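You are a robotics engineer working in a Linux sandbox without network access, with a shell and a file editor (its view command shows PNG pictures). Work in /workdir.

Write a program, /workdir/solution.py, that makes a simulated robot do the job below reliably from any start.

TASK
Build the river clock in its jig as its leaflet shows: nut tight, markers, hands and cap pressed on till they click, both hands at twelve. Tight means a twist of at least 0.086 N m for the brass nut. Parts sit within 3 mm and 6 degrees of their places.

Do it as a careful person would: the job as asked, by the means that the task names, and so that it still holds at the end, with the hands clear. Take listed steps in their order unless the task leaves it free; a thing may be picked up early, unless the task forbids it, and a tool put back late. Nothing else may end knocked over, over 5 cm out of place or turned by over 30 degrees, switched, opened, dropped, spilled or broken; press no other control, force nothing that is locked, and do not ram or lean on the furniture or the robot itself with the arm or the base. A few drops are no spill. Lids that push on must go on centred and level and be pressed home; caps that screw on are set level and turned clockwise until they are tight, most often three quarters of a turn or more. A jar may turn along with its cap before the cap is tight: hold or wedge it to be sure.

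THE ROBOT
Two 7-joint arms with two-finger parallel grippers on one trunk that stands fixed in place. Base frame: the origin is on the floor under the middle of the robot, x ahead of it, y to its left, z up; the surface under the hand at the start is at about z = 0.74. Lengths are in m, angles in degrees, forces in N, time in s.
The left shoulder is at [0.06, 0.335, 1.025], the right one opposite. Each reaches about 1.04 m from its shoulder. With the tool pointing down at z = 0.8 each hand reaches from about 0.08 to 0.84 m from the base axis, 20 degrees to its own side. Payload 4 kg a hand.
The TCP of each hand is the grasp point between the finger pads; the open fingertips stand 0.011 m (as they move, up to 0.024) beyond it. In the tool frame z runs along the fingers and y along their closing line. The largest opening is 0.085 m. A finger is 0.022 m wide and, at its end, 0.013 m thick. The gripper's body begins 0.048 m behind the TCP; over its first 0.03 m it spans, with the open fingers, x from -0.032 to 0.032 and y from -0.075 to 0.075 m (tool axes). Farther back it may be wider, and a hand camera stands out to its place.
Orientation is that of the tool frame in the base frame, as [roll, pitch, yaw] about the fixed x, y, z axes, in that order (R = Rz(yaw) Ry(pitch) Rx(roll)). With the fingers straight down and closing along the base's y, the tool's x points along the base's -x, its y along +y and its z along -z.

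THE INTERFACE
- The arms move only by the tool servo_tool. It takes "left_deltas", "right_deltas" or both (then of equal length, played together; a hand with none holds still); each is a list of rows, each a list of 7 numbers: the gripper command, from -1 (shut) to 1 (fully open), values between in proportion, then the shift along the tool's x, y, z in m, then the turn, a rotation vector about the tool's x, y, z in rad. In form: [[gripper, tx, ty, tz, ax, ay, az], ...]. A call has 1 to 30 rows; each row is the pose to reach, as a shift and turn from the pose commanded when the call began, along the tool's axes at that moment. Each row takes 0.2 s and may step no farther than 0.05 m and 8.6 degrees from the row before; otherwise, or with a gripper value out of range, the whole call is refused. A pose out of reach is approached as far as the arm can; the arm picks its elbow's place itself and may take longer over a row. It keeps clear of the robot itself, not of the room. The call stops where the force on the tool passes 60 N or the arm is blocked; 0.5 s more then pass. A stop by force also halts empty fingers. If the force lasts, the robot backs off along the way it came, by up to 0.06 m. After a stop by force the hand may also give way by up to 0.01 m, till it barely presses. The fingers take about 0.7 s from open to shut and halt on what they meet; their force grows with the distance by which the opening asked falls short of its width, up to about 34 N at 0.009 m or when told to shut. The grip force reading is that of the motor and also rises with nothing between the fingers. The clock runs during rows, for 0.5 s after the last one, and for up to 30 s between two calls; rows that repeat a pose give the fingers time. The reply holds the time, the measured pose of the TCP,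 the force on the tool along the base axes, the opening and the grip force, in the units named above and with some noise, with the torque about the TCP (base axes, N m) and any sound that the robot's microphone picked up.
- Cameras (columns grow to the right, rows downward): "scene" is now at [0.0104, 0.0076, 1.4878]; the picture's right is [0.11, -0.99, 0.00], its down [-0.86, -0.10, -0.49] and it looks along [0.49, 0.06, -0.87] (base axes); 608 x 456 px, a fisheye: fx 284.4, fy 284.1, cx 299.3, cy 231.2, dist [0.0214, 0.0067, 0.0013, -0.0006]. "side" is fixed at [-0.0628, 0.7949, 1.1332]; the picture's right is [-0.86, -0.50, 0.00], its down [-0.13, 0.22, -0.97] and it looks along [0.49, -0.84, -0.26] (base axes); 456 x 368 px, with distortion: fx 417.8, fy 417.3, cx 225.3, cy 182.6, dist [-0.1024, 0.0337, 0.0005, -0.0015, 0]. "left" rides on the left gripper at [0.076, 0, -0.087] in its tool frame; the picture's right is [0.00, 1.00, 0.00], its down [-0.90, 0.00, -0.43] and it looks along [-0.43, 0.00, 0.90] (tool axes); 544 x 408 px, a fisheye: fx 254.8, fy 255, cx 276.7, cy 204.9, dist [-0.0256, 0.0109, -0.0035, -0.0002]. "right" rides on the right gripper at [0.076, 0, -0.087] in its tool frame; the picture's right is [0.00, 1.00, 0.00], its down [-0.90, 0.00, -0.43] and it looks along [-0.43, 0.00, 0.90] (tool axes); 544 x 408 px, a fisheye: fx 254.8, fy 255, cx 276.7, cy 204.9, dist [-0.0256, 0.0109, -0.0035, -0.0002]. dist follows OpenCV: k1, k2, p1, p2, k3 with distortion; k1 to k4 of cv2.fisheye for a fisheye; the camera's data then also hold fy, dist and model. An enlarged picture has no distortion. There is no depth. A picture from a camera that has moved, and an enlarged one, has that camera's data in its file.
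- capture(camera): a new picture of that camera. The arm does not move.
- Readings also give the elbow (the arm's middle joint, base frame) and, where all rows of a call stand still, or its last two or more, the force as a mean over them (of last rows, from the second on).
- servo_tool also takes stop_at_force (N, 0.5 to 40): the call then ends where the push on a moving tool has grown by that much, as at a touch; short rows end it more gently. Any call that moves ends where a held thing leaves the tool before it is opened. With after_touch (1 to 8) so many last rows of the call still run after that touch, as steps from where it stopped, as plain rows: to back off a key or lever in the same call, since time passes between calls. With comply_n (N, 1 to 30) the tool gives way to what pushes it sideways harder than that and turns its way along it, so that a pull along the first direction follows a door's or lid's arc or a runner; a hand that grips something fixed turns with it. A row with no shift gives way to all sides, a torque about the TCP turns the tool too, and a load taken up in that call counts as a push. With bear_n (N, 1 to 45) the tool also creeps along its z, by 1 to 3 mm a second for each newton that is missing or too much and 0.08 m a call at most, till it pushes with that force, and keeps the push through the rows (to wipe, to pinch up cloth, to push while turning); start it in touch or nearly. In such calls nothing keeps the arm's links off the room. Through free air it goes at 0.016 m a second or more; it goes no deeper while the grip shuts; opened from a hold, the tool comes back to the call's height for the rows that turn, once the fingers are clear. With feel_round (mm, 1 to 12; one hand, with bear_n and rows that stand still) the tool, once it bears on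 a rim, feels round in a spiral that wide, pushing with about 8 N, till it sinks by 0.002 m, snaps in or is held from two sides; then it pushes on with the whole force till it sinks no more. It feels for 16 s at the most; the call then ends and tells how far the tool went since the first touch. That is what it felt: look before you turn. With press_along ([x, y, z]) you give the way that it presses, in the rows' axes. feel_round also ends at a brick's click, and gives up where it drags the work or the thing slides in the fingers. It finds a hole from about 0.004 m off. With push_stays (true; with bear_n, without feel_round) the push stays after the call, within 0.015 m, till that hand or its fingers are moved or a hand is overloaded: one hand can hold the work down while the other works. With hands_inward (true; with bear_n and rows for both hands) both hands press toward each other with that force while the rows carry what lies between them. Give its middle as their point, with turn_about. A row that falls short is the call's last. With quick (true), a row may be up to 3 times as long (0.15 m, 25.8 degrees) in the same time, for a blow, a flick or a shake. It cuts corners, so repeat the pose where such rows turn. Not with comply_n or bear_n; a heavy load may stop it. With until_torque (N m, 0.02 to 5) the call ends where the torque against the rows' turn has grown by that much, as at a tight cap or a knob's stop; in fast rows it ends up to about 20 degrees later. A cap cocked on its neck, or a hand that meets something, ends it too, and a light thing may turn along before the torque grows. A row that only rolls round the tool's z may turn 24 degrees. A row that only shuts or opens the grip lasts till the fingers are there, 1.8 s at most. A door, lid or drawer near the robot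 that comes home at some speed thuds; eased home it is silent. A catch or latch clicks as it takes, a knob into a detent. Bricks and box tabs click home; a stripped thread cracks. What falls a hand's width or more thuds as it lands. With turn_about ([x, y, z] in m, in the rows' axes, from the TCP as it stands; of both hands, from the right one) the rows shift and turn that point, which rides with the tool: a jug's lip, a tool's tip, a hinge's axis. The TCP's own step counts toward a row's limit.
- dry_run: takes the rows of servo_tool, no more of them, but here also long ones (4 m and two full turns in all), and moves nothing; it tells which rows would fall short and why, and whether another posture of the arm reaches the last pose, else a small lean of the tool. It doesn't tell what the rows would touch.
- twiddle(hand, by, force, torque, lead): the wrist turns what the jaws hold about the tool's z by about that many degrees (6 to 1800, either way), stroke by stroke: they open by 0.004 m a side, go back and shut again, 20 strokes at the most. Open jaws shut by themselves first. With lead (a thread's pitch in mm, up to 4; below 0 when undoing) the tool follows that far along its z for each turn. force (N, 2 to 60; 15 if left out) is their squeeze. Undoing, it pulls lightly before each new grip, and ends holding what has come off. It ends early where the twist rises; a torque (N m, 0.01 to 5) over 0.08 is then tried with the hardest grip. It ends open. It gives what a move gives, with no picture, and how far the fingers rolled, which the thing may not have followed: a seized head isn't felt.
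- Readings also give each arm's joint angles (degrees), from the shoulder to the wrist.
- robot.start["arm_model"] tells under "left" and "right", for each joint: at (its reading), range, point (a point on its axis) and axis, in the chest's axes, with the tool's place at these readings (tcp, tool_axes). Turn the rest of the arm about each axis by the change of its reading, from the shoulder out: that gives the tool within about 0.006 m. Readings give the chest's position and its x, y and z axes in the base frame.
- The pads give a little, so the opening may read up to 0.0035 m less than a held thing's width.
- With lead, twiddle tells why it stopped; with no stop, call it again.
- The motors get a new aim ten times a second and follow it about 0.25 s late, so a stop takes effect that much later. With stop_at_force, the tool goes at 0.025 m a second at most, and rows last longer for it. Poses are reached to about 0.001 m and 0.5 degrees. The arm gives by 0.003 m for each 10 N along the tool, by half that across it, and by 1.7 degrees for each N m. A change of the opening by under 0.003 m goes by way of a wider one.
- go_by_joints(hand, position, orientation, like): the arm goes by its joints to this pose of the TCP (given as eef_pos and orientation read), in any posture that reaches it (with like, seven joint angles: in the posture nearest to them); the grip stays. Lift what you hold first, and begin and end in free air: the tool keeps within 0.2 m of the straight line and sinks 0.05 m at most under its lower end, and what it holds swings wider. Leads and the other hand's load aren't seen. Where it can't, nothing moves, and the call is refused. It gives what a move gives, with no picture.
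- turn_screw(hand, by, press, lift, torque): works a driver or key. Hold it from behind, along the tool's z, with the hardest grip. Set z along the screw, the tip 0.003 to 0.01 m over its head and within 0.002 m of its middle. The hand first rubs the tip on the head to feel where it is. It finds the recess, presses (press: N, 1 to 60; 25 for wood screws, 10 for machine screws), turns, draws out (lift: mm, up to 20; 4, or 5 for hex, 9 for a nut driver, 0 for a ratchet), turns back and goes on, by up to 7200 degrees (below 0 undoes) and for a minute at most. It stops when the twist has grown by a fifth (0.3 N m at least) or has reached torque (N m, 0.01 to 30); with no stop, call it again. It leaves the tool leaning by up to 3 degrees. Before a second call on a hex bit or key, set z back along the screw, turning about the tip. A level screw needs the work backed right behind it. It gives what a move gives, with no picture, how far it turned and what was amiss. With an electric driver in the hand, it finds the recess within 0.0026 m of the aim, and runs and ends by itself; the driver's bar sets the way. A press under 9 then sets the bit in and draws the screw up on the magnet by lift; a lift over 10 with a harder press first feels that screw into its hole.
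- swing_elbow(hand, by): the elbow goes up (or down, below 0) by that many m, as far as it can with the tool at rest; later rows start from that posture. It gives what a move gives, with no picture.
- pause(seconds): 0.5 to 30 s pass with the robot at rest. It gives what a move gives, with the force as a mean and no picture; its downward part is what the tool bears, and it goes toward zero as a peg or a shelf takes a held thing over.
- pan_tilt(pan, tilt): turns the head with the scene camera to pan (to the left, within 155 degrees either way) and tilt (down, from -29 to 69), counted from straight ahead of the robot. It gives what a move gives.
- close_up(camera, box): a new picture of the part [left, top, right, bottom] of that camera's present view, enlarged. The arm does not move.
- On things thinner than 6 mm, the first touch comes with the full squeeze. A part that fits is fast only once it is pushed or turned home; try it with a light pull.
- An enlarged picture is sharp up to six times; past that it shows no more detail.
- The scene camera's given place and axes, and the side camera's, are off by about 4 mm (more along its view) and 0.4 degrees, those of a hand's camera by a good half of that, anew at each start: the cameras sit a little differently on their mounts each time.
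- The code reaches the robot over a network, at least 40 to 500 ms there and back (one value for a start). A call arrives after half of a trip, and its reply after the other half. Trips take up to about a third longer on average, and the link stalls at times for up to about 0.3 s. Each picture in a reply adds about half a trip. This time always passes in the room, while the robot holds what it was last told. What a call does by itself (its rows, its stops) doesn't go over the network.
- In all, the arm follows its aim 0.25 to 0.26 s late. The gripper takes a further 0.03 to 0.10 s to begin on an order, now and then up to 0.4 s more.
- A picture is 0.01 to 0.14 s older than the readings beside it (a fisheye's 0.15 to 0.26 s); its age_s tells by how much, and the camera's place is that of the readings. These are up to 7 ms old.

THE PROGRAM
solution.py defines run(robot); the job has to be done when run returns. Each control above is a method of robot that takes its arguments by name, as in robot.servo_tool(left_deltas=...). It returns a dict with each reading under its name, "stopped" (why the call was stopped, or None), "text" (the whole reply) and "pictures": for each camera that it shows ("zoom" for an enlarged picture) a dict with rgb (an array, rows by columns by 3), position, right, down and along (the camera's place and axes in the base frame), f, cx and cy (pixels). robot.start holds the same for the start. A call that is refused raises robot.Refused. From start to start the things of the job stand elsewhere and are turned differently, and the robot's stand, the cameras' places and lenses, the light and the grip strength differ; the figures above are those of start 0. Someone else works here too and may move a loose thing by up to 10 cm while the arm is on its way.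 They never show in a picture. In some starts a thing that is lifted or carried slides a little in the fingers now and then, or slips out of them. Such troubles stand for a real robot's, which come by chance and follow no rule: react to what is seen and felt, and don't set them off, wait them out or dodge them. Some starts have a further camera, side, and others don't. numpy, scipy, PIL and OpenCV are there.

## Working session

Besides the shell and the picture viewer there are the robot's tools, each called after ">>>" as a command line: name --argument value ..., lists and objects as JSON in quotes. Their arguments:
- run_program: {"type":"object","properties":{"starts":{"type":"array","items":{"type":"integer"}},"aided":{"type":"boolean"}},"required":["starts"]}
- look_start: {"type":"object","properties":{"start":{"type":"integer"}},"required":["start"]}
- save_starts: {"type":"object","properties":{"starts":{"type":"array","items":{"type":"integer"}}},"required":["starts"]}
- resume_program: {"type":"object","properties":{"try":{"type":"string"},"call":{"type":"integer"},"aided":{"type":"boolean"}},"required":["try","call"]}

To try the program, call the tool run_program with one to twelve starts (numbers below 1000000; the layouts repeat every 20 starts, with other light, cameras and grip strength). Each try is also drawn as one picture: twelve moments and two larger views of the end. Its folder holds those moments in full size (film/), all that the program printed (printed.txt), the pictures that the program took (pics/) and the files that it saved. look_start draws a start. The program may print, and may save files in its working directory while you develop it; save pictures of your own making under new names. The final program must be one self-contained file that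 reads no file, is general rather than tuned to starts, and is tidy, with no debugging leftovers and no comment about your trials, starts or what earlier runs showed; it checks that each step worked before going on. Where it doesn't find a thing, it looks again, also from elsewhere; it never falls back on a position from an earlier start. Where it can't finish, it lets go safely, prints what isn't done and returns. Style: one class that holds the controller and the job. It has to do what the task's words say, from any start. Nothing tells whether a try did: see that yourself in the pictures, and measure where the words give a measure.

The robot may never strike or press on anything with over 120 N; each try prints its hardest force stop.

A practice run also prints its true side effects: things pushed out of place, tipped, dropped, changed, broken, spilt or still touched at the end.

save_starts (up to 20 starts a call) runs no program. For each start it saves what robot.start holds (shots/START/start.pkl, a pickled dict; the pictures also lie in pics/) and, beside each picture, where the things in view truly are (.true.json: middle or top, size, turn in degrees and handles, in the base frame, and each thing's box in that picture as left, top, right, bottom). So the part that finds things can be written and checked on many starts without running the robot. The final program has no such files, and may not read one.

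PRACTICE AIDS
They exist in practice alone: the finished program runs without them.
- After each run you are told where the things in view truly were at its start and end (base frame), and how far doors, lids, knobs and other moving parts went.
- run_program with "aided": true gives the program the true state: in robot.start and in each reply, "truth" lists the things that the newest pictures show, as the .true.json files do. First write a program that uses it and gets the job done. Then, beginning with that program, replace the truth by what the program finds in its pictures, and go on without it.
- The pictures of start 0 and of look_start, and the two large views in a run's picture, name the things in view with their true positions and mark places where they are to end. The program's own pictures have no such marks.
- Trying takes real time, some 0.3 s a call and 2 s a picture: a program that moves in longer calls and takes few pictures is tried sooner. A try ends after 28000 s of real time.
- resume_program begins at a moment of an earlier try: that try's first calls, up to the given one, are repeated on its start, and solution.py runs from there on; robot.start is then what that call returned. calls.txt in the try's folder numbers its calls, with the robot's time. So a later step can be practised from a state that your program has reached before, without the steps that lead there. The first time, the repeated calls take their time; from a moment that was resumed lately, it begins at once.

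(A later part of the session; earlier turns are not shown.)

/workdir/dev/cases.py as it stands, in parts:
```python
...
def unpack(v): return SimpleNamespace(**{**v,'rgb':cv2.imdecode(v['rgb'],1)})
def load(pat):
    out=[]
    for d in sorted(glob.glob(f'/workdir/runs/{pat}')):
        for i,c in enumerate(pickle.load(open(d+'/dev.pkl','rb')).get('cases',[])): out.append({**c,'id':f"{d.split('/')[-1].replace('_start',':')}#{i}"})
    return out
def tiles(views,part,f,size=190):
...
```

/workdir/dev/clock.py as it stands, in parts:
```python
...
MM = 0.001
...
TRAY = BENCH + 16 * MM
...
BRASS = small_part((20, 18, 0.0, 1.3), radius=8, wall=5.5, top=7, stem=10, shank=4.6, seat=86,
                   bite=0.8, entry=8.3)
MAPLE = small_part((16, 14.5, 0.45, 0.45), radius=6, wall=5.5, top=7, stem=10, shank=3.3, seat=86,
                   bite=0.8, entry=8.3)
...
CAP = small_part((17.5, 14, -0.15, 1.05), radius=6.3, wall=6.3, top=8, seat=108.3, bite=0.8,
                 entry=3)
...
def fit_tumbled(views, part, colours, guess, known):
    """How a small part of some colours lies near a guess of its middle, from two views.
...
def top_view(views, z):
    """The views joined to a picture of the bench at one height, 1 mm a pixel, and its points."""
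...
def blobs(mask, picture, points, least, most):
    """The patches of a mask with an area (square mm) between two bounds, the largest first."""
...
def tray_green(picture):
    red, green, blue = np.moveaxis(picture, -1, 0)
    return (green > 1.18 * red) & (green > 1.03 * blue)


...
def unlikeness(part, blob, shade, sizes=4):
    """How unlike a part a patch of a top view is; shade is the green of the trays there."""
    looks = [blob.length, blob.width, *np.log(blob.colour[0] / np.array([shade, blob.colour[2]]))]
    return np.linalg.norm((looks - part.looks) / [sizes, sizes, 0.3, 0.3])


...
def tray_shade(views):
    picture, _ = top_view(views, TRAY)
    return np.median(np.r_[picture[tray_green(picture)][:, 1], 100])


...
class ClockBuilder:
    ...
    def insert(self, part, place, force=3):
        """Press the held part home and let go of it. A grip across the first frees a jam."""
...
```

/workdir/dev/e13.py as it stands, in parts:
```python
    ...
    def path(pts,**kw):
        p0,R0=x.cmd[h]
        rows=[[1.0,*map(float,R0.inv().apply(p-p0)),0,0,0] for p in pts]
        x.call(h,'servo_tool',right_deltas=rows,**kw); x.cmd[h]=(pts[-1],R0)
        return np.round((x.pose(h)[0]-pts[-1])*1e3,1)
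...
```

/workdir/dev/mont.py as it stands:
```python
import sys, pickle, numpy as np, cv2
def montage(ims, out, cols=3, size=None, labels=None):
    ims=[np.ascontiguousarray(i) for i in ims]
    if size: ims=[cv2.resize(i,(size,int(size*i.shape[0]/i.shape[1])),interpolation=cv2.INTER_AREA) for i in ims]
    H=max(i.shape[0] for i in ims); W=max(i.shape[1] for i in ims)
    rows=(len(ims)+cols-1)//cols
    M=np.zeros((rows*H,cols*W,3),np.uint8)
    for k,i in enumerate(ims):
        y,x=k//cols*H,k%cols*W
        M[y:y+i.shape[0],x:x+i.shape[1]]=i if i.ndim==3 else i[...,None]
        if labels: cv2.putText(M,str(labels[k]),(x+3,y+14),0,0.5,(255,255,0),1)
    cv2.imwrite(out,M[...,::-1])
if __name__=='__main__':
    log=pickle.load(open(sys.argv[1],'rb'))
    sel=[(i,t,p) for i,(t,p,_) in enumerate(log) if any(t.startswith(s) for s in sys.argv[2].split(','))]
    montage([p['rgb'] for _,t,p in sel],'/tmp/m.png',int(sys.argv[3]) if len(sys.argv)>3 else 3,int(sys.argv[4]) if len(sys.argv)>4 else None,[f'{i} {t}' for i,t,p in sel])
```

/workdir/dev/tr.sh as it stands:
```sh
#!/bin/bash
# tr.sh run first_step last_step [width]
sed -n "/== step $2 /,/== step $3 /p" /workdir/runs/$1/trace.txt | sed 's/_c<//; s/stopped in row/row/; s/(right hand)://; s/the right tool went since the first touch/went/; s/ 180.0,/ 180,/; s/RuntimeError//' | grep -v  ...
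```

```bash
cd /workdir && dev/tr.sh 047_start1000 12 13 170 | head -50; grep -n "see<grasp" runs/047_start1000/trace.txt | head -12
```

```text
== step 12 marker 9 after call 228
235 t640.2 settle<travel r [401.6 -274.4 1049.1] 180.1,0.0,90.0 F[-0.6 0.6 0.0] op21.5
237 t643.4 settle<travel r [572.1 -275.1 1049.5] 180.1,0.0,90.0 F[0.5 0.0 0.1] op21.5
239 t646.9 settle<travel r [569.2 -56.3 1048.5] 180.1,0.0,90.0 F[0.2 0.3 0.5] op21.5
241 t650.2 settle<travel r [399.7 -56.1 1050.0] 180.1,0.0,90.0 F[-0.4 -0.1 0.6] op21.5
    TUMBLED#0 BRASS ev -24 score -0.11 guess [464.7 112.8 832.0] at [465.6 81.1 804.9] yaw 274 tilt 120
    TUMBLED#1 BRASS ev -9 score -0.04 guess [519.0 58.5 832.0] at [530.6 67.5 828.7] yaw 146 tilt 150
    TUMBLED#2 BRASS ev -77 score -0.36 guess [466.8 142.5 832.0] at [458.0 144.0 842.3] yaw 101 tilt 72
    TUMBLED#3 BRASS ev -66 score -0.31 guess [463.3 132.2 828.6] at [462.3 148.8 827.6] yaw 90 tilt 84
    TUMBLED#4 BRASS ev -77 score -0.39 guess [431.3 134.9 832.0] at [446.8 148.8 816.6] yaw 71 tilt 12
    TUMBLED#5 BRASS ev -79 score -0.36 guess [430.6 126.1 832.0] at [447.8 146.6 823.2] yaw 101 tilt 72
    TUMBLED#6 BRASS ev -2 score -0.01 guess [528.6 53.4 832.0] at [531.3 67.3 828.8] yaw 146 tilt 144
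    TUMBLED#7 BRASS ev -9 score -0.04 guess [408.5 54.9 832.0] at [403.2 66.9 821.6] yaw 322 tilt 12
    TUMBLED#8 BRASS ev -50 score -0.25 guess [437.7 107.5 832.0] at [437.3 109.3 879.1] yaw 127 tilt 12
    TUMBLED#9 BRASS ev -68 score -0.32 guess [440.7 130.7 832.0] at [454.5 146.5 840.4] yaw 97 tilt 84
    TUMBLED#10 BRASS ev -68 score -0.32 guess [438.5 120.0 832.0] at [453.8 96.0 851.7] yaw 289 tilt 132
    TUMBLED#11 BRASS ev -85 score -0.40 guess [499.6 122.5 832.0] at [520.1 108.1 825.3] yaw 206 tilt 96
    TUMBLED#12 BRASS ev -23 score -0.10 guess [417.4 103.2 832.0] at [428.8 81.9 878.1] yaw 263 tilt 102
    TUMBLED#13 BRASS ev -12 score -0.06 guess [521.6 100.1 832.0] at [525.3 72.2 834.0] yaw 274 tilt 162
!!  marker 9 ("it isn't to be seen")
312 t831.6 settle<travel r [399.3 -277.0 1049.9] 180.1,0.1,90.0 F[-0.4 1.0 0.0] op30.5
314 t834.8 settle<travel r [570.1 -275.4 1050.6] 180.1,0.1,90.0 F[0.0 0.1 -0.6] op30.5
316 t838.3 settle<travel r [567.6 -55.6 1049.5] 180.1,0.1,90.1 F[0.7 -0.6 0.1] op30.5
318 t841.6 settle<travel r [398.8 -56.3 1050.0] 180.2,0.1,90.1 F[0.4 0.4 -0.5] op30.5
    TUMBLED#14 BRASS ev -9 score -0.04 guess [405.7 98.5 832.0] at [402.4 66.9 831.2] yaw -8 tilt 156
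    TUMBLED#15 BRASS ev -24 score -0.11 guess [464.9 112.8 832.0] at [469.4 81.0 802.9] yaw 274 tilt 120
    TUMBLED#16 BRASS ev -5 score -0.02 guess [518.5 58.9 832.0] at [530.1 70.7 819.8] yaw 319 tilt 12
    TUMBLED#17 BRASS ev -76 score -0.38 guess [463.3 132.2 828.6] at [463.1 149.4 828.9] yaw 30 tilt 168
    TUMBLED#18 BRASS ev -70 score -0.33 guess [466.2 139.3 832.0] at [465.0 149.5 829.3] yaw 90 tilt 84
    TUMBLED#19 BRASS ev -75 score -0.35 guess [431.3 134.9 832.0] at [450.1 147.6 825.6] yaw 105 tilt 90
    TUMBLED#20 BRASS ev -54 score -0.27 guess [439.3 125.2 832.0] at [436.5 114.5 873.6] yaw 323 tilt 18
    TUMBLED#21 BRASS ev -0 score -0.00 guess [529.3 54.1 832.0] at [530.6 67.0 830.0] yaw 143 tilt 156
    TUMBLED#22 BRASS ev -5 score -0.02 guess [410.5 56.0 832.0] at [404.5 65.7 829.5] yaw 113 tilt 156
    TUMBLED#23 BRASS ev -45 score -0.21 guess [439.6 100.9 832.0] at [449.7 86.5 859.3] yaw 75 tilt 72
    TUMBLED#24 BRASS ev -80 score -0.38 guess [441.2 -19.1 753.0] at [433.1 -12.1 768.5] yaw 184 tilt 90
    TUMBLED#25 BRASS ev -46 score -0.22 guess [498.5 121.9 832.0] at [476.3 111.8 870.3] yaw 97 tilt 72
    TUMBLED#26 BRASS ev -50 score -0.24 guess [426.5 103.0 832.0] at [435.1 107.8 884.9] yaw 105 tilt 48
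    TUMBLED#27 BRASS ev -61 score -0.30 guess [395.0 108.2 832.0] at [391.3 91.1 860.6] yaw 323 tilt 12
    TUMBLED#28 BRASS ev -81 score -0.41 guess [442.4 146.5 832.0] at [447.1 149.6 825.0] yaw 0 tilt 168
!!  marker 9 ("it isn't to be seen")
    TUMBLED#29 BRASS ev -9 score -0.05 guess [405.7 98.5 832.0] at [404.3 67.2 831.0] yaw 176 tilt 174
    TUMBLED#30 BRASS ev -26 score -0.12 guess [464.7 112.7 832.0] at [465.7 81.3 806.1] yaw 278 tilt 120
    TUMBLED#31 BRASS ev -5 score -0.02 guess [518.5 58.9 832.0] at [531.0 67.7 828.0] yaw 150 tilt 150
    TUMBLED#32 BRASS ev -75 score -0.35 guess [463.3 132.2 828.6] at [466.0 149.9 824.9] yaw 90 tilt 72
    TUMBLED#33 BRASS ev -66 score -0.31 guess [466.8 142.5 832.0] at [461.7 149.0 824.7] yaw 94 tilt 90
    TUMBLED#34 BRASS ev -77 score -0.36 guess [431.3 134.9 832.0] at [444.4 146.5 825.0] yaw 274 tilt 114
    TUMBLED#35 BRASS ev -1 score -0.00 guess [530.2 53.4 832.0] at [531.7 67.8 832.8] yaw 172 tilt 150
    TUMBLED#36 BRASS ev -3 score -0.02 guess [410.6 53.9 832.0] at [401.7 67.0 830.6] yaw 326 tilt 156
    TUMBLED#37 BRASS ev -9 score -0.04 guess [454.5 -14.3 832.0] at [467.3 5.5 831.6] yaw 289 tilt 162
    TUMBLED#38 BRASS ev -7 score -0.03 guess [488.3 -7.4 832.0] at [464.6 5.1 825.8] yaw 146 tilt 36
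40:    FIT#12 see<grasp score 0.48 at [561.4 -72.1 756.0] yaw 120.0 d [4.9 1.9 0.0] 0.0
103:    FIT#30 see<grasp score 0.58 at [496.7 -73.5 756.0] yaw 120.0 d [3.7 2.0 0.0] 0.0
119:    FIT#33 see<grasp score 0.46 at [563.1 -127.2 756.0] yaw 120.0 d [3.1 2.3 0.0] 0.0
145:    FIT#37 see<grasp score 0.50 at [351.5 -144.5 756.0] yaw 90.0 d [3.0 -1.0 0.0] 0.0
161:    FIT#40 see<grasp score 0.50 at [396.9 -256.4 756.0] yaw 90.0 d [2.9 0.6 0.0] 0.0
180:    FIT#43 see<grasp score 0.47 at [355.3 -258.4 756.0] yaw 90.0 d [3.8 -0.4 0.0] 0.0
```

```bash
cd /workdir && dev/tr.sh 047_start1009 16 17 170 | grep -v "TUMBLED.*score -" | head -120
```

```text
== step 16 marker 8 after call 300
303 t731.1 settle<travel r [445.4 -282.3 809.9] 180.2,0.0,89.9 F[0.8 0.2 0.6] op22.4
    FIT#62 see<grasp score 0.53 at [445.9 -278.9 756.0] yaw 90.0 d [0.9 4.1 0.0] 0.0
305 t733.7 settle<descend r [444.7 -280.5 781.5] 180.2,0.0,89.9 F[0.3 -0.5 0.7] op22.4
307 t736.2 settle<descend r [446.7 -279.8 782.3] 180.1,0.0,89.9 F[0.2 0.2 -0.4] op22.4
309 t738.8 settle<descend r [446.3 -280.2 781.8] 180.1,0.0,89.9 F[-0.2 0.9 0.8] op22.4
310 t739.8 grip<take r [446.3 -280.2 781.9] 180.1,0.0,89.9 F[-0.8 -0.1 0.7] op11.8
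!!  marker 8 ('the right arm: row 24  the held thing left the tool; the commanded pose is now the measured one')
    TUMBLED#0 MAPLE ev 41 score 0.24 guess [485.2 -27.9 747.0] at [484.9 -27.9 745.4] yaw 187 tilt 78
    TUMBLED#1 MAPLE ev 54 score 0.39 guess [429.2 124.4 832.0] at [409.3 101.4 831.5] yaw 232 tilt 168
    PLAN cost 71 yaw -128 lean -0 later 66 tips [408.7 100.7 833.0] plain True ground 0.833
330 t788.8 pick_up<retrieve r [410.3 100.6 870.0] 179.9,0.1,-128.0 F[0.6 0.6 -0.2] op22.9
331 t790.9 pick_up<retrieve r [409.2 100.9 855.5] 179.9,0.1,-128.0 F[0.4 0.3 -0.1] op22.9
332 t791.9 grip<take r [410.0 99.1 855.8] 180,0.2,-128.0 F[0.6 -0.9 2.0] op0.0
333 t792.8 grip<take r [409.5 99.1 854.5] 180,0.2,-128.0 F[0.6 0.4 0.3] op22.9
334 t795.0 pick_up<retrieve r [408.0 100.4 927.4] 180,0.2,-128.0 F[-0.6 -0.6 -0.2] op22.9
!!  marker 8 ('the fingers missed it')
    TUMBLED#3 MAPLE ev 36 score 0.21 guess [479.2 -27.4 747.0] at [483.0 -27.0 746.2] yaw 191 tilt 72
    TUMBLED#4 MAPLE ev 7 score 0.05 guess [429.6 123.9 832.0] at [416.1 152.3 827.3] yaw 218 tilt 24
    TUMBLED#5 MAPLE ev 5 score 0.04 guess [445.0 -283.0 754.5] at [473.7 -256.3 838.8] yaw 71 tilt 42
    TUMBLED#9 MAPLE ev 33 score 0.19 guess [428.5 -7.0 832.0] at [404.6 -7.2 811.3] yaw 165 tilt 84
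    TUMBLED#12 MAPLE ev 31 score 0.18 guess [404.6 117.5 832.0] at [395.3 144.5 801.9] yaw 195 tilt 66
    TUMBLED#13 MAPLE ev 11 score 0.07 guess [408.4 7.4 832.0] at [385.1 10.4 815.4] yaw 120 tilt 30
    TUMBLED#15 MAPLE ev 16 score 0.11 guess [411.8 -308.4 761.0] at [405.4 -316.2 763.9] yaw 248 tilt 162
    TUMBLED#17 MAPLE ev 7 score 0.04 guess [300.7 -105.8 747.0] at [303.3 -102.5 734.2] yaw 82 tilt 114
!!  marker 8 ("it isn't to be seen")
    TUMBLED#18 MAPLE ev 35 score 0.20 guess [485.2 -27.9 747.0] at [484.6 -29.2 749.0] yaw 187 tilt 78
    TUMBLED#19 MAPLE ev 32 score 0.19 guess [472.7 -26.7 747.0] at [485.4 -28.1 746.5] yaw 187 tilt 78
    TUMBLED#21 MAPLE ev 15 score 0.11 guess [445.0 -283.0 754.5] at [445.2 -315.3 762.1] yaw 296 tilt 144
    TUMBLED#27 MAPLE ev 40 score 0.24 guess [417.2 28.1 832.0] at [393.7 0.8 815.1] yaw 161 tilt 66
    TUMBLED#29 MAPLE ev 42 score 0.25 guess [404.1 -20.9 747.0] at [387.8 -9.0 756.2] yaw 15 tilt 66
!!  marker 8 ("it isn't to be seen")
    TUMBLED#35 MAPLE ev 38 score 0.22 guess [484.1 -28.8 747.0] at [484.5 -28.2 745.7] yaw 187 tilt 78
    TUMBLED#36 MAPLE ev 41 score 0.24 guess [472.9 -27.2 747.0] at [483.9 -26.6 742.8] yaw 187 tilt 78
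    TUMBLED#37 MAPLE ev 24 score 0.14 guess [433.0 125.1 828.6] at [399.3 146.0 768.7] yaw 86 tilt 96
    TUMBLED#38 MAPLE ev 16 score 0.12 guess [445.0 -283.0 754.5] at [444.8 -315.2 763.0] yaw 296 tilt 150
    TUMBLED#41 MAPLE ev 4 score 0.03 guess [440.4 6.1 832.0] at [416.5 -10.1 786.3] yaw 270 tilt 150
    TUMBLED#43 MAPLE ev 9 score 0.06 guess [409.7 54.8 832.0] at [377.4 62.3 777.9] yaw 23 tilt 36
    TUMBLED#46 MAPLE ev 5 score 0.03 guess [442.3 147.9 832.0] at [417.1 156.6 819.6] yaw 248 tilt 30
    TUMBLED#48 MAPLE ev 14 score 0.08 guess [473.6 -39.6 747.0] at [485.0 -27.7 744.7] yaw 187 tilt 78
!!  marker 8 ("it isn't to be seen")
    TUMBLED#49 MAPLE ev 39 score 0.23 guess [478.7 -27.4 747.0] at [485.4 -28.6 747.0] yaw 187 tilt 78
    TUMBLED#50 MAPLE ev 2 score 0.02 guess [433.0 125.1 828.6] at [409.3 117.6 854.5] yaw 112 tilt 30
    TUMBLED#51 MAPLE ev 18 score 0.14 guess [445.0 -283.0 754.5] at [445.3 -314.8 762.8] yaw 296 tilt 144
    TUMBLED#56 MAPLE ev 48 score 0.28 guess [415.6 27.8 832.0] at [385.8 -4.1 718.1] yaw 105 tilt 96
    PLAN cost 625 yaw 90 lean 10 later 66 tips [384.7 -6.4 741.9] plain False ground 0.740
592 t1400.3 travel<pick_up r [383.1 -23.9 914.4] 180,-0.2,90.1 F[-0.1 0.6 0.0] op22.7
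594 t1403.4 settle<travel r [384.4 -21.5 834.6] 180,-10.0,89.9 F[0.9 0.7 0.1] op22.7
595 t1406.6 pick_up<retrieve r [384.7 -14.1 783.5] 180,-10.0,89.9 F[-0.3 -0.6 0.6] op22.7 row 12  touch
596 t1408.3 pick_up<retrieve r [385.6 -22.0 833.2] 179.9,-10.1,90.0 F[-0.2 -0.1 -0.4] op22.7
!!  marker 8 ('the fingers met something on their way down')
    TUMBLED#57 MAPLE ev 29 score 0.17 guess [385.8 -4.1 718.1] at [388.2 -9.5 754.4] yaw 11 tilt 114
    TUMBLED#58 MAPLE ev 43 score 0.26 guess [478.7 -27.9 747.0] at [483.5 -27.3 744.8] yaw 191 tilt 72
    PLAN cost 120 yaw 86 lean 50 later 0 tips [480.1 -19.4 748.4] plain False ground 0.740
612 t1451.7 travel<pick_up r [476.7 -92.7 915.8] 180,0.1,85.8 F[-0.1 -0.2 0.2] op26.8
619 t1461.0 settle<travel r [475.6 -90.0 810.4] 180.1,-49.9,86.2 F[0.1 0.2 1.2] op26.8 ELBOW [0.3677, -0.3804, 1.3064]
620 t1463.9 pick_up<retrieve r [478.4 -45.7 769.9] 180,-49.9,86.2 F[0.1 -1.0 0.5] op26.8
621 t1466.0 pick_up<retrieve r [479.0 -40.2 765.5] 180,-49.9,86.2 F[-0.2 -0.3 1.0] op26.8 row 7  touch
622 t1467.4 grip<take r [479.0 -41.5 767.4] 179.9,-49.9,86.3 F[-0.5 -1.9 2.7] op0.2
623 t1468.3 grip<take r [478.9 -40.0 766.3] 180,-49.9,86.3 F[0.3 -0.3 0.0] op26.6
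624 t1470.3 pick_up<retrieve r [474.5 -90.9 808.9] 179.9,-49.9,86.3 F[-0.5 -0.3 -0.1] op26.6 ELBOW [0.3672, -0.3811, 1.3054]
!!  marker 8 ('the fingers missed it')
    TUMBLED#59 MAPLE ev 36 score 0.21 guess [483.5 -27.3 744.8] at [489.4 -20.4 745.0] yaw 184 tilt 78
    TUMBLED#60 MAPLE ev 25 score 0.14 guess [476.1 -23.9 747.0] at [489.2 -20.4 746.0] yaw 184 tilt 78
    TUMBLED#61 MAPLE ev 28 score 0.16 guess [433.0 125.1 828.6] at [399.4 146.8 757.3] yaw 97 tilt 78
    TUMBLED#62 MAPLE ev 14 score 0.10 guess [445.0 -283.0 754.5] at [444.5 -316.1 760.7] yaw 304 tilt 144
    TUMBLED#66 MAPLE ev 22 score 0.12 guess [415.4 28.1 832.0] at [392.4 -0.4 809.2] yaw 165 tilt 78
    TUMBLED#67 MAPLE ev 1 score 0.01 guess [438.6 130.2 832.0] at [462.6 134.5 835.5] yaw 4 tilt 180
    TUMBLED#69 MAPLE ev 31 score 0.18 guess [488.5 -20.9 747.0] at [489.4 -20.2 745.7] yaw 180 tilt 78
    TUMBLED#71 MAPLE ev 2 score 0.01 guess [397.3 87.8 832.0] at [374.2 92.4 844.1] yaw 311 tilt 30
!!  marker 8 ("it isn't to be seen")
    TUMBLED#75 MAPLE ev 33 score 0.19 guess [487.3 -23.9 747.0] at [488.8 -19.0 742.8] yaw 180 tilt 78
    TUMBLED#76 MAPLE ev 24 score 0.14 guess [476.6 -23.9 747.0] at [488.6 -19.4 744.0] yaw 180 tilt 78
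    TUMBLED#78 MAPLE ev 5 score 0.04 guess [445.0 -283.0 754.5] at [473.2 -257.7 837.2] yaw 67 tilt 42
    TUMBLED#80 MAPLE ev 11 score 0.07 guess [440.0 5.8 832.0] at [426.4 -17.9 859.2] yaw 165 tilt 96
    TUMBLED#83 MAPLE ev 46 score 0.27 guess [416.1 27.8 832.0] at [379.6 14.3 721.1] yaw 251 tilt 114
    PLAN cost 664 yaw 176 lean -40 later 0 tips [377.9 10.7 747.1] plain False ground 0.740
747 t1775.6 travel<pick_up r [316.2 14.6 914.7] 180,-0.2,176.1 F[0.1 -0.4 0.3] op26.0
751 t1780.6 settle<travel r [316.1 13.4 819.7] 179.8,40.2,175.8 F[0.1 0.2 -1.1] op26.0
752 t1783.7 pick_up<retrieve r [352.0 12.0 779.2] 179.8,40.1,175.8 F[0.2 -0.2 0.7] op26.0 row 12  touch
753 t1785.5 pick_up<retrieve r [316.8 14.9 819.7] 179.9,40.1,175.8 F[-0.7 -0.1 -0.2] op26.0
!!  marker 8 ('the fingers met something on their way down')
    TUMBLED#84 MAPLE ev 20 score 0.12 guess [379.6 14.3 721.1] at [385.6 1.3 630.4] yaw 281 tilt 48
    TUMBLED#85 MAPLE ev 27 score 0.16 guess [487.8 -23.9 747.0] at [491.4 -23.0 750.7] yaw 184 tilt 72
    TUMBLED#86 MAPLE ev 33 score 0.19 guess [477.7 -23.9 747.0] at [489.1 -18.3 743.0] yaw 180 tilt 78
    TUMBLED#87 MAPLE ev 61 score 0.43 guess [433.0 125.1 828.6] at [409.4 102.1 831.3] yaw -8 tilt 180
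    PLAN cost 68 yaw 82 lean -0 later 66 tips [409.4 102.1 833.0] plain True ground 0.833
781 t1845.7 pick_up<retrieve r [410.6 102.9 868.8] 180.2,0.0,81.9 F[-0.5 0.3 -0.3] op23.0
782 t1847.8 pick_up<retrieve r [408.3 102.6 854.5] 180.1,0.0,81.9 F[-0.9 -0.2 0.4] op23.0
783 t1848.8 grip<take r [409.5 102.5 855.8] 180.1,-0.1,81.9 F[0.6 -0.6 2.4] op0.1
784 t1849.8 grip<take r [409.4 102.2 853.9] 180.1,0.0,81.9 F[0.2 0.5 0.0] op22.8
785 t1851.9 pick_up<retrieve r [409.4 101.3 928.1] 180.1,-0.1,81.9 F[0.5 -0.2 -0.5] op22.8
!!  marker 8 ('the fingers missed it')
    TUMBLED#89 MAPLE ev 28 score 0.16 guess [487.8 -23.9 747.0] at [489.0 -19.6 744.4] yaw 184 tilt 78
    TUMBLED#90 MAPLE ev 30 score 0.17 guess [476.6 -23.9 747.0] at [489.3 -19.3 743.7] yaw 184 tilt 78
    TUMBLED#91 MAPLE ev 27 score 0.16 guess [433.0 125.1 828.6] at [399.0 146.3 759.8] yaw 86 tilt 78
    TUMBLED#92 MAPLE ev 11 score 0.08 guess [445.0 -283.0 754.5] at [444.4 -316.0 761.4] yaw 308 tilt 144
    TUMBLED#96 MAPLE ev 18 score 0.10 guess [418.1 27.9 832.0] at [393.6 2.2 820.4] yaw 161 tilt 78
    TUMBLED#97 MAPLE ev 9 score 0.06 guess [409.0 56.9 832.0] at [381.1 65.2 786.9] yaw 247 tilt 144
    TUMBLED#99 MAPLE ev 38 score 0.22 guess [412.1 -17.9 763.0] at [412.6 -8.9 755.3] yaw 165 tilt 96
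!!  marker 8 ("it isn't to be seen")
    TUMBLED#105 MAPLE ev 32 score 0.18 guess [487.3 -23.9 747.0] at [488.5 -20.4 743.8] yaw 180 tilt 78
    TUMBLED#106 MAPLE ev 37 score 0.21 guess [477.1 -23.9 747.0] at [487.9 -20.7 745.0] yaw 180 tilt 78
    TUMBLED#108 MAPLE ev 3 score 0.02 guess [445.0 -283.0 754.5] at [474.0 -256.5 840.2] yaw 71 tilt 42
    TUMBLED#114 MAPLE ev 42 score 0.24 guess [411.9 -3.9 826.0] at [400.5 -6.5 806.6] yaw 165 tilt 84
    TUMBLED#115 MAPLE ev 58 score 0.34 guess [436.0 -1.3 763.0] at [412.2 -9.4 758.4] yaw 180 tilt 60
    PLAN cost 125 yaw 75 lean 50 later 0 tips [410.8 -1.0 764.4] plain False ground 0.756
914 t2174.9 travel<pick_up r [393.4 -71.8 915.6] 179.9,-0.1,75.3 F[-0.6 -0.7 -0.1] op24.6
!!  marker 8 ('the right arm: row 2  the arm was blocked (upper arm on something outside); the commanded pose is now the measured one')
== step 17 clearing the right hand after call 919
```

```bash
cd /workdir && cat dev/cases.py; cat dev/ov.py; ls runs/047_start1009 runs/047_start1009/pics | head -30; ls runs/047_start1009/pics | wc -l; du -sh runs/047_start1009
```

```text
"""cases.py RUNGLOB [from] [to] [refit]: montage of the tumbled fits"""
import sys,pickle,glob,time,cv2,numpy as np
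sys.path.insert(0,'/workdir/dev')
import clock; from clock import *
from mont import montage
def unpack(v): return SimpleNamespace(**{**v,'rgb':cv2.imdecode(v['rgb'],1)})
def load(pat):
    out=[]
    for d in sorted(glob.glob(f'/workdir/runs/{pat}')):
        for i,c in enumerate(pickle.load(open(d+'/dev.pkl','rb')).get('cases',[])): out.append({**c,'id':f"{d.split('/')[-1].replace('_start',':')}#{i}"})
    return out
def tiles(views,part,f,size=190):
    ims=[]
    for v in views:
        hs=[cv2.convexHull(project(v,tumbled(f.yaw,f.tilt).apply(s)+f.middle))[:,0] for s in solids(part)]; uv=np.concatenate(hs).repeat(2,0)
        c=project(v,f.middle); r=v.f*(0.022+part.middle[0])/np.linalg.norm(v.origin-f.middle); k=size/2/r
        A=np.array([[k,0,size/2-k*c[0]],[0,k,size/2-k*c[1]]]); im=cv2.warpAffine(v.rgb,A,(size,size),flags=cv2.INTER_AREA)
        for p in (uv@A[:,:2].T+A[:,2])[::2]: cv2.circle(im,tuple(np.round(p*16).astype(int)),10,(255,0,255),-1,cv2.LINE_AA,4)
        ims.append(im)
    return np.concatenate(ims,1)
if __name__=='__main__':
    a=sys.argv[1:]+[None]*3; cs=load(a[0])[int(a[1] or 0):int(a[2] or 999)]; ims=[];labs=[]
    for c in cs:
        part=getattr(clock,c['part']); views=[unpack(v) for v in c['views']]
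        f=fit_tumbled(views,part,c['colours'].astype(float),c['guess'],[(getattr(clock,n),q) for n,q in c['known']]) if a[3] else SimpleNamespace(**c['found'])
        t=c['truth'][0] if c['truth'] else None
        ims.append(tiles(views,part,f)); labs.append(f"{c['id'].split(':')[1]} {c['part'][:3]} s{f.score:.2f} e{f.evidence:.0f} t{f.tilt:.0f}"+(f"/{t['tilt']} d{np.linalg.norm(f.middle-t['centre'])*1000:.0f}" if t else ''))
    montage(ims,'/tmp/m.png',4,None,labs)
"""ov.py run pattern [cols] [size]: montage of the fit overlays"""
import sys,pickle,re,cv2,numpy as np,glob
sys.path.insert(0,'/workdir/dev')
from mont import montage
sel=[]
for d in sorted(glob.glob(f'/workdir/runs/{sys.argv[1]}')):
    sel+=[(d.split('start')[-1]+':'+n,b) for n,b in pickle.load(open(d+'/dev.pkl','rb'))['ov'] if re.search(sys.argv[2],n)]
print(len(sel))
montage([cv2.imdecode(np.frombuffer(b,'u1'),1)[...,::-1] for _,b in sel],'/tmp/m.png',int(sys.argv[3]) if len(sys.argv)>3 else 5,int(sys.argv[4]) if len(sys.argv)>4 else None,[n for n,_ in sel])
runs/047_start1009:
calls.txt
dev.pkl
film
film.png
pics
printed.txt
solution.py
trace.txt

runs/047_start1009/pics:
000_left.json
000_left.png
000_right.json
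000_right.png
000_scene.json
000_scene.png
000_side.json
000_side.png
005_scene.json
005_scene.png
006_zoom.json
006_zoom.png
007_zoom.json
007_zoom.png
008_zoom.json
008_zoom.png
011_zoom.json
011_zoom.png
013_zoom.json
672
170M	runs/047_start1009
```

```bash
cd /workdir && cat > /tmp/c.py <<'E'
import sys; sys.path.insert(0,'/workdir/dev')
from cases import *
cs=load(sys.argv[1]); ims=[];labs=[]
for i in map(int,sys.argv[2].split(',')):
    c=cs[i]; part=getattr(clock,c['part']); views=[unpack(v) for v in c['views']]
    f=fit_tumbled(views,part,c['colours'].astype(float),c['guess'],[(getattr(clock,n),q) for n,q in c['known']]) if len(sys.argv)>3 else SimpleNamespace(**c['found'])
    ims.append(tiles(views,part,f,240)); labs.append(f"{i} {c['part'][:3]} s{f.score:.2f} e{f.evidence:.0f} t{f.tilt:.0f}")
montage(ims,'/tmp/m.png',3,None,labs)
E
python3 /tmp/c.py 047_start1009 0,1,3,9,12,27,29,56,58,59,83,115
```

```text
(no output)
```

View /tmp/m.png

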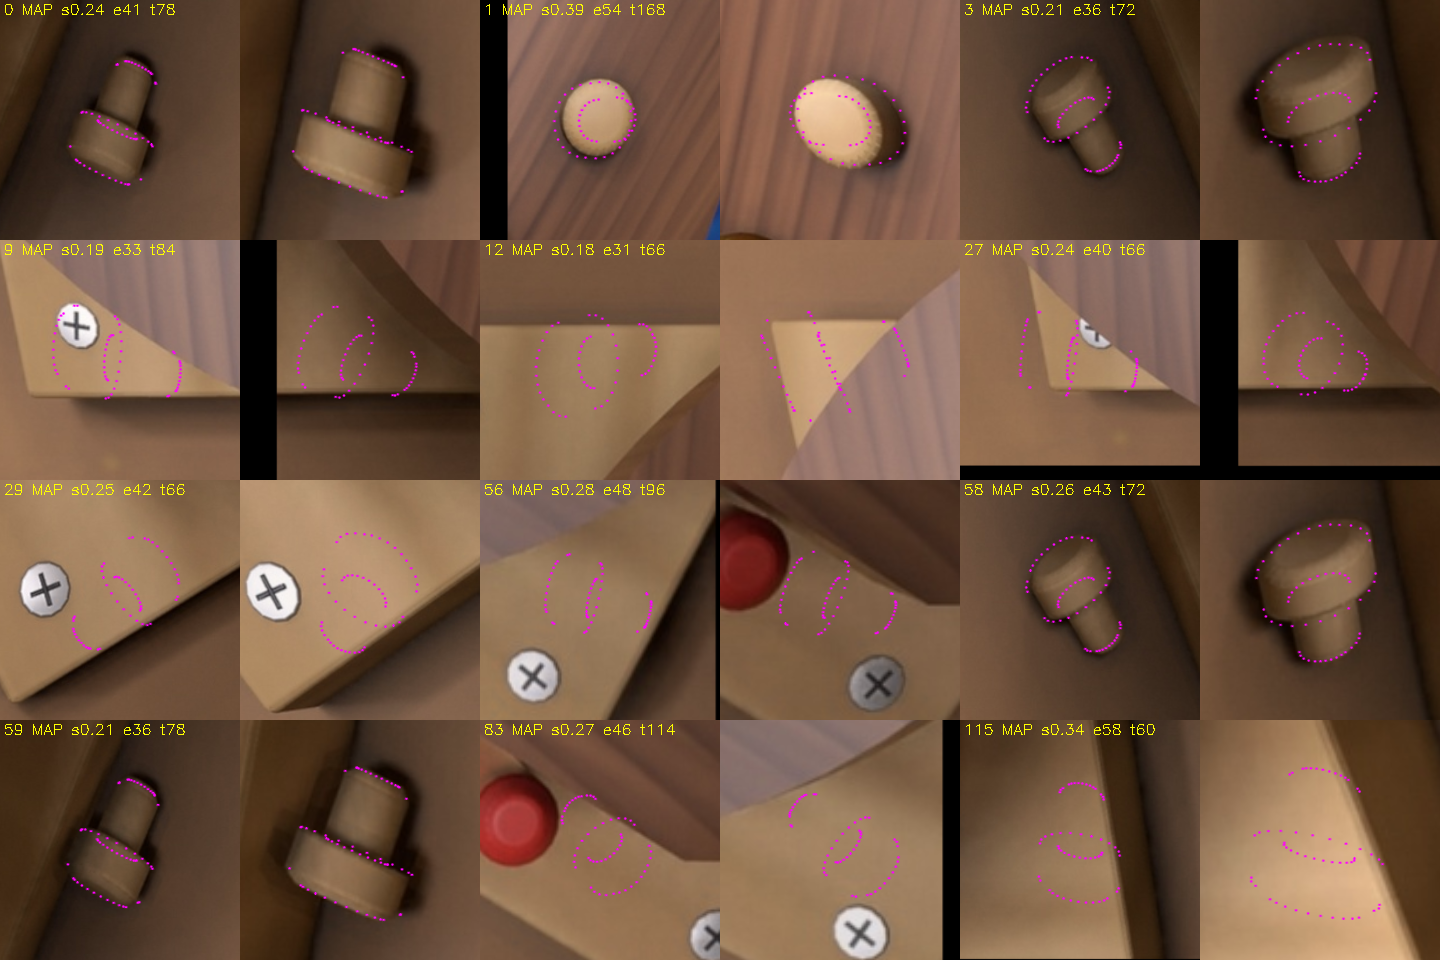

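```bash
cd /workdir && cat > /tmp/s.py <<'E'
import sys,pickle,json; sys.path.insert(0,'/workdir/dev')
from cases import *
from PIL import Image
def getviews(run, calls):
    d=pickle.load(open(f'/workdir/runs/{run}/dev.pkl','rb')); seen={n:v for n,_,v in d['seen']}
    return [SimpleNamespace(rgb=np.array(Image.open(f'/workdir/runs/{run}/pics/{n:03d}_zoom.png').convert('RGB')),**seen[n]) for n in calls]
if __name__=='__main__':
    run='047_start1000'; d=pickle.load(open(f'/workdir/runs/{run}/dev.pkl','rb'))
    print([(n,s) for n,s,v in d['seen'] if 225<n<245 or n<50])
    st=pickle.loads(d['states'][4][1]); print([(n,np.round(q[:2],3)) for n,q in st['stock']])
    ims=[]
    for calls in ([n for n,s,v in d['seen'] if 228<n<235],[n for n,s,v in d['seen'] if 235<n<243]):
        vs=getviews(run,calls); pic,pts=top_view(vs,TRAY+4*MM); tray=tray_green(pic)
        found=blobs(ndimage.binary_fill_holes(tray)&~tray,pic,pts,60,1500); sh=tray_shade(vs)
        for b in found: print(np.round(b.centre[:2],3),round(b.length),round(b.width),np.round(np.log(b.colour[0]/np.array([sh,b.colour[2]])),2),[round(unlikeness(p,b,sh),1) for p in (BRASS,MAPLE,CAP)])
        ims+=[pic[:400,:480].clip(0,255).astype('u1'),np.dstack([tray[:400,:480]*255]*3).astype('u1')]; print()
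    montage(ims,'/tmp/m.png',2,None,['']*4)
E
python3 /tmp/s.py
```

```text
[(5, 'finding the jig'), (6, 'finding the jig'), (7, 'finding the jig'), (9, 'finding the jig'), (11, 'finding the jig'), (13, 'finding the jig'), (14, 'finding the jig'), (16, 'movement'), (32, 'movement check'), (34, 'movement check'), (36, 'movement check'), (37, 'movement check'), (39, 'movement check'), (40, 'movement check'), (41, 'movement check'), (43, 'rubber washer'), (232, 'marker 9'), (233, 'marker 9'), (234, 'marker 9'), (236, 'marker 9'), (238, 'marker 9'), (240, 'marker 9'), (242, 'marker 9'), (244, 'marker 9')]
[('STEEL', array([ 0.493, -0.076])), ('NUT', array([ 0.56, -0.13])), ('BRASS', array([ 0.349, -0.144])), ('BRASS', array([ 0.394, -0.257])), ('BRASS', array([ 0.352, -0.258])), ('MAPLE', array([ 0.353, -0.296])), ('MAPLE', array([ 0.353, -0.334])), ('MAPLE', array([ 0.392, -0.218])), ('MAPLE', array([ 0.394, -0.295])), ('MAPLE', array([ 0.395, -0.333])), ('MAPLE', array([ 0.35, -0.22])), ('MAPLE', array([ 0.35 , -0.182])), ('HOUR', array([ 0.498, -0.2  ])), ('MINUTE', array([ 0.499, -0.252])), ('CAP', array([ 0.496, -0.131]))]Traceback (most recent call last):
  File "/tmp/s.py", line 13, in <module>
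    vs=getviews(run,calls); pic,pts=top_view(vs,TRAY+4*MM); tray=tray_green(pic)
  File "/tmp/s.py", line 6, in getviews
    return [SimpleNamespace(rgb=np.array(Image.open(f'/workdir/runs/{run}/pics/{n:03d}_zoom.png').convert('RGB')),**seen[n]) for n in calls]
                                         ~~~~~~~~~~^^^^^^^^^^^^^^^^^^^^^^^^^^^^^^^^^^^^^^^^^^^^^^
    fp = builtins.open(filename, "rb")
FileNotFoundError: [Errno 2] No such file or directory: '/workdir/runs/047_start1000/pics/232_zoom.png'
```

View /tmp/m.png

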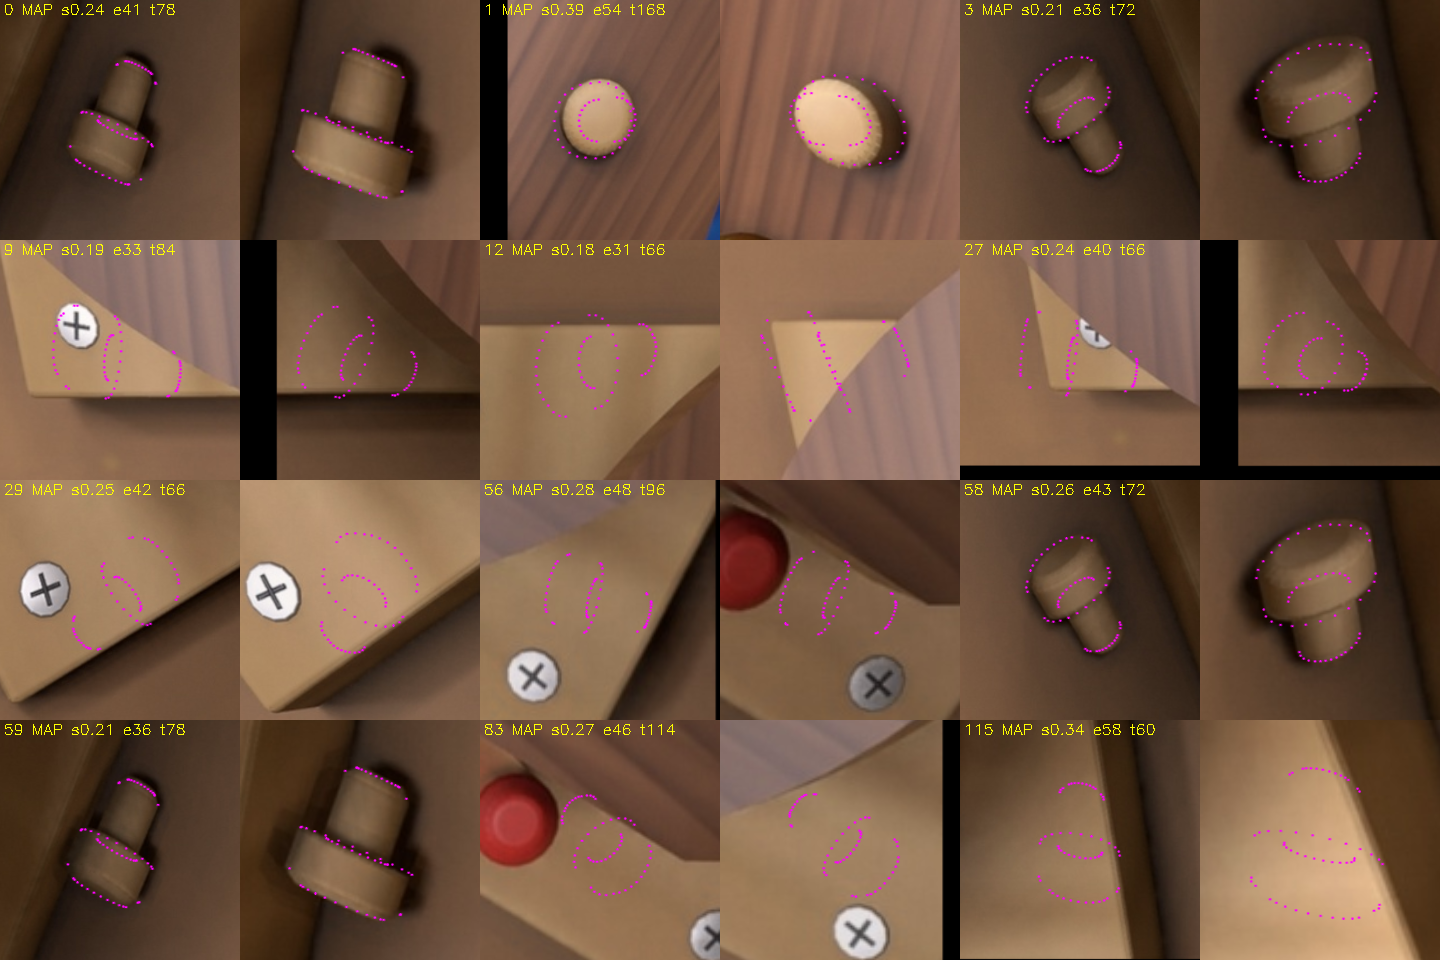

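```bash
cd /workdir && ls runs/047_start1000/pics | grep png | sed -n '1,25p;75,90p' | tr '\n' ' '; sed -i 's/{n:03d}_zoom/{n+1:03d}_zoom/' /tmp/s.py; python3 /tmp/s.py
```

```text
000_left.png 000_right.png 000_scene.png 000_side.png 005_scene.png 006_zoom.png 007_zoom.png 008_zoom.png 011_zoom.png 013_zoom.png 015_zoom.png 016_zoom.png 019_zoom.png 040_zoom.png 042_zoom.png 044_zoom.png 045_zoom.png 048_zoom.png 049_zoom.png 050_zoom.png 053_zoom.png 063_zoom.png 078_zoom.png 084_zoom.png 089_zoom.png 1091_zoom.png 1093_zoom.png 1095_zoom.png 1097_zoom.png 1099_zoom.png 1101_zoom.png 1103_zoom.png 1105_zoom.png 1107_zoom.png 1109_zoom.png 1111_zoom.png 1113_zoom.png 1115_zoom.png 1117_zoom.png 1119_zoom.png 1121_zoom.png [(5, 'finding the jig'), (6, 'finding the jig'), (7, 'finding the jig'), (9, 'finding the jig'), (11, 'finding the jig'), (13, 'finding the jig'), (14, 'finding the jig'), (16, 'movement'), (32, 'movement check'), (34, 'movement check'), (36, 'movement check'), (37, 'movement check'), (39, 'movement check'), (40, 'movement check'), (41, 'movement check'), (43, 'rubber washer'), (232, 'marker 9'), (233, 'marker 9'), (234, 'marker 9'), (236, 'marker 9'), (238, 'marker 9'), (240, 'marker 9'), (242, 'marker 9'), (244, 'marker 9')]
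[('STEEL', array([ 0.493, -0.076])), ('NUT', array([ 0.56, -0.13])), ('BRASS', array([ 0.349, -0.144])), ('BRASS', array([ 0.394, -0.257])), ('BRASS', array([ 0.352, -0.258])), ('MAPLE', array([ 0.353, -0.296])), ('MAPLE', array([ 0.353, -0.334])), ('MAPLE', array([ 0.392, -0.218])), ('MAPLE', array([ 0.394, -0.295])), ('MAPLE', array([ 0.395, -0.333])), ('MAPLE', array([ 0.35, -0.22])), ('MAPLE', array([ 0.35 , -0.182])), ('HOUR', array([ 0.498, -0.2  ])), ('MINUTE', array([ 0.499, -0.252])), ('CAP', array([ 0.496, -0.131]))]Traceback (most recent call last):
  File "/tmp/s.py", line 13, in <module>
    vs=getviews(run,calls); pic,pts=top_view(vs,TRAY+4*MM); tray=tray_green(pic)
  File "/tmp/s.py", line 6, in getviews
    return [SimpleNamespace(rgb=np.array(Image.open(f'/workdir/runs/{run}/pics/{n+1:03d}_zoom.png').convert('RGB')),**seen[n]) for n in calls]
                                         ~~~~~~~~~~^^^^^^^^^^^^^^^^^^^^^^^^^^^^^^^^^^^^^^^^^^^^^^^^
    fp = builtins.open(filename, "rb")
FileNotFoundError: [Errno 2] No such file or directory: '/workdir/runs/047_start1000/pics/234_zoom.png'
```

```bash
cd /workdir && python3 - <<'E'
s=open('/tmp/s.py').read()
a=s.index('def getviews'); b=s.index("if __name__")
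s=s[:a]+'''def getviews(run, calls):
    d=pickle.load(open(f'/workdir/runs/{run}/dev.pkl','rb'))
    files=sorted(glob.glob(f'/workdir/runs/{run}/pics/*_zoom.png'),key=lambda p:int(p.split('/')[-1].split('_')[0]))
    seen={n:(v,f) for (n,_,v),f in zip(d['seen'],files)}
    return [SimpleNamespace(rgb=np.array(Image.open(seen[n][1]).convert('RGB')),**seen[n][0]) for n in calls]
'''+s[b:]
s=s.replace("    print([(n,s) for n,s,v in d['seen'] if 225<n<245 or n<50])\n","").replace("; print([(n,np.round(q[:2],3)) for n,q in st['stock']])","")
open('/workdir/dev/s.py','w').write(s)
E
python3 dev/s.py
```

```text
[ 0.521 -0.252] 61 18 [0.56 0.28] [np.float64(11.0), np.float64(11.3), np.float64(11.5)]
[ 0.514 -0.2  ] 48 18 [0.61 0.27] [np.float64(8.1), np.float64(8.1), np.float64(8.5)]
[ 0.392 -0.179] 19 18 [0.37 0.52] [np.float64(2.9), np.float64(1.2), np.float64(2.7)]
[ 0.352 -0.296] 18 17 [0.32 0.57] [np.float64(2.7), np.float64(1.0), np.float64(2.4)]
[ 0.496 -0.131] 19 15 [0.01 1.03] [np.float64(1.2), np.float64(2.5), np.float64(0.7)]
[ 0.353 -0.334] 17 17 [0.33 0.58] [np.float64(2.7), np.float64(0.9), np.float64(2.3)]
[ 0.395 -0.295] 19 15 [0.29 0.62] [np.float64(2.6), np.float64(1.2), np.float64(2.1)]
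[ 0.395 -0.333] 17 17 [0.27 0.62] [np.float64(2.6), np.float64(1.1), np.float64(2.2)]
[ 0.35 -0.22] 17 17 [0.43 0.55] [np.float64(3.0), np.float64(0.8), np.float64(2.6)]
[ 0.392 -0.218] 18 16 [0.41 0.56] [np.float64(2.9), np.float64(0.7), np.float64(2.5)]
[ 0.35  -0.182] 18 15 [0.46 0.56] [np.float64(3.0), np.float64(0.6), np.float64(2.6)]

[ 0.526 -0.252] 59 16 [0.53 0.09] [np.float64(10.7), np.float64(10.8), np.float64(11.1)]
[ 0.518 -0.2  ] 45 16 [0.58 0.08] [np.float64(7.7), np.float64(7.4), np.float64(8.0)]
[ 0.394 -0.144] 20 20 [0.29 0.42] [np.float64(3.1), np.float64(1.8), np.float64(3.0)]
[ 0.357 -0.334] 16 15 [0.21 0.38] [np.float64(3.4), np.float64(0.9), np.float64(2.6)]
[ 0.356 -0.297] 16 15 [0.23 0.4 ] [np.float64(3.3), np.float64(0.8), np.float64(2.6)]
[ 0.399 -0.333] 16 15 [0.12 0.43] [np.float64(3.2), np.float64(1.1), np.float64(2.3)]
[ 0.395 -0.181] 15 15 [0.32 0.36] [np.float64(3.6), np.float64(0.6), np.float64(2.9)]
[ 0.354 -0.22 ] 15 14 [0.33 0.36] [np.float64(3.7), np.float64(0.6), np.float64(2.9)]
[ 0.398 -0.295] 15 14 [0.2  0.42] [np.float64(3.4), np.float64(0.9), np.float64(2.5)]
[ 0.499 -0.128] 15 14 [0.19 0.73] [np.float64(2.6), np.float64(1.3), np.float64(1.7)]
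[ 0.396 -0.22 ] 15 14 [0.33 0.36] [np.float64(3.7), np.float64(0.6), np.float64(2.9)]
[ 0.353 -0.183] 14 14 [0.38 0.36] [np.float64(3.8), np.float64(0.5), np.float64(3.0)]
```

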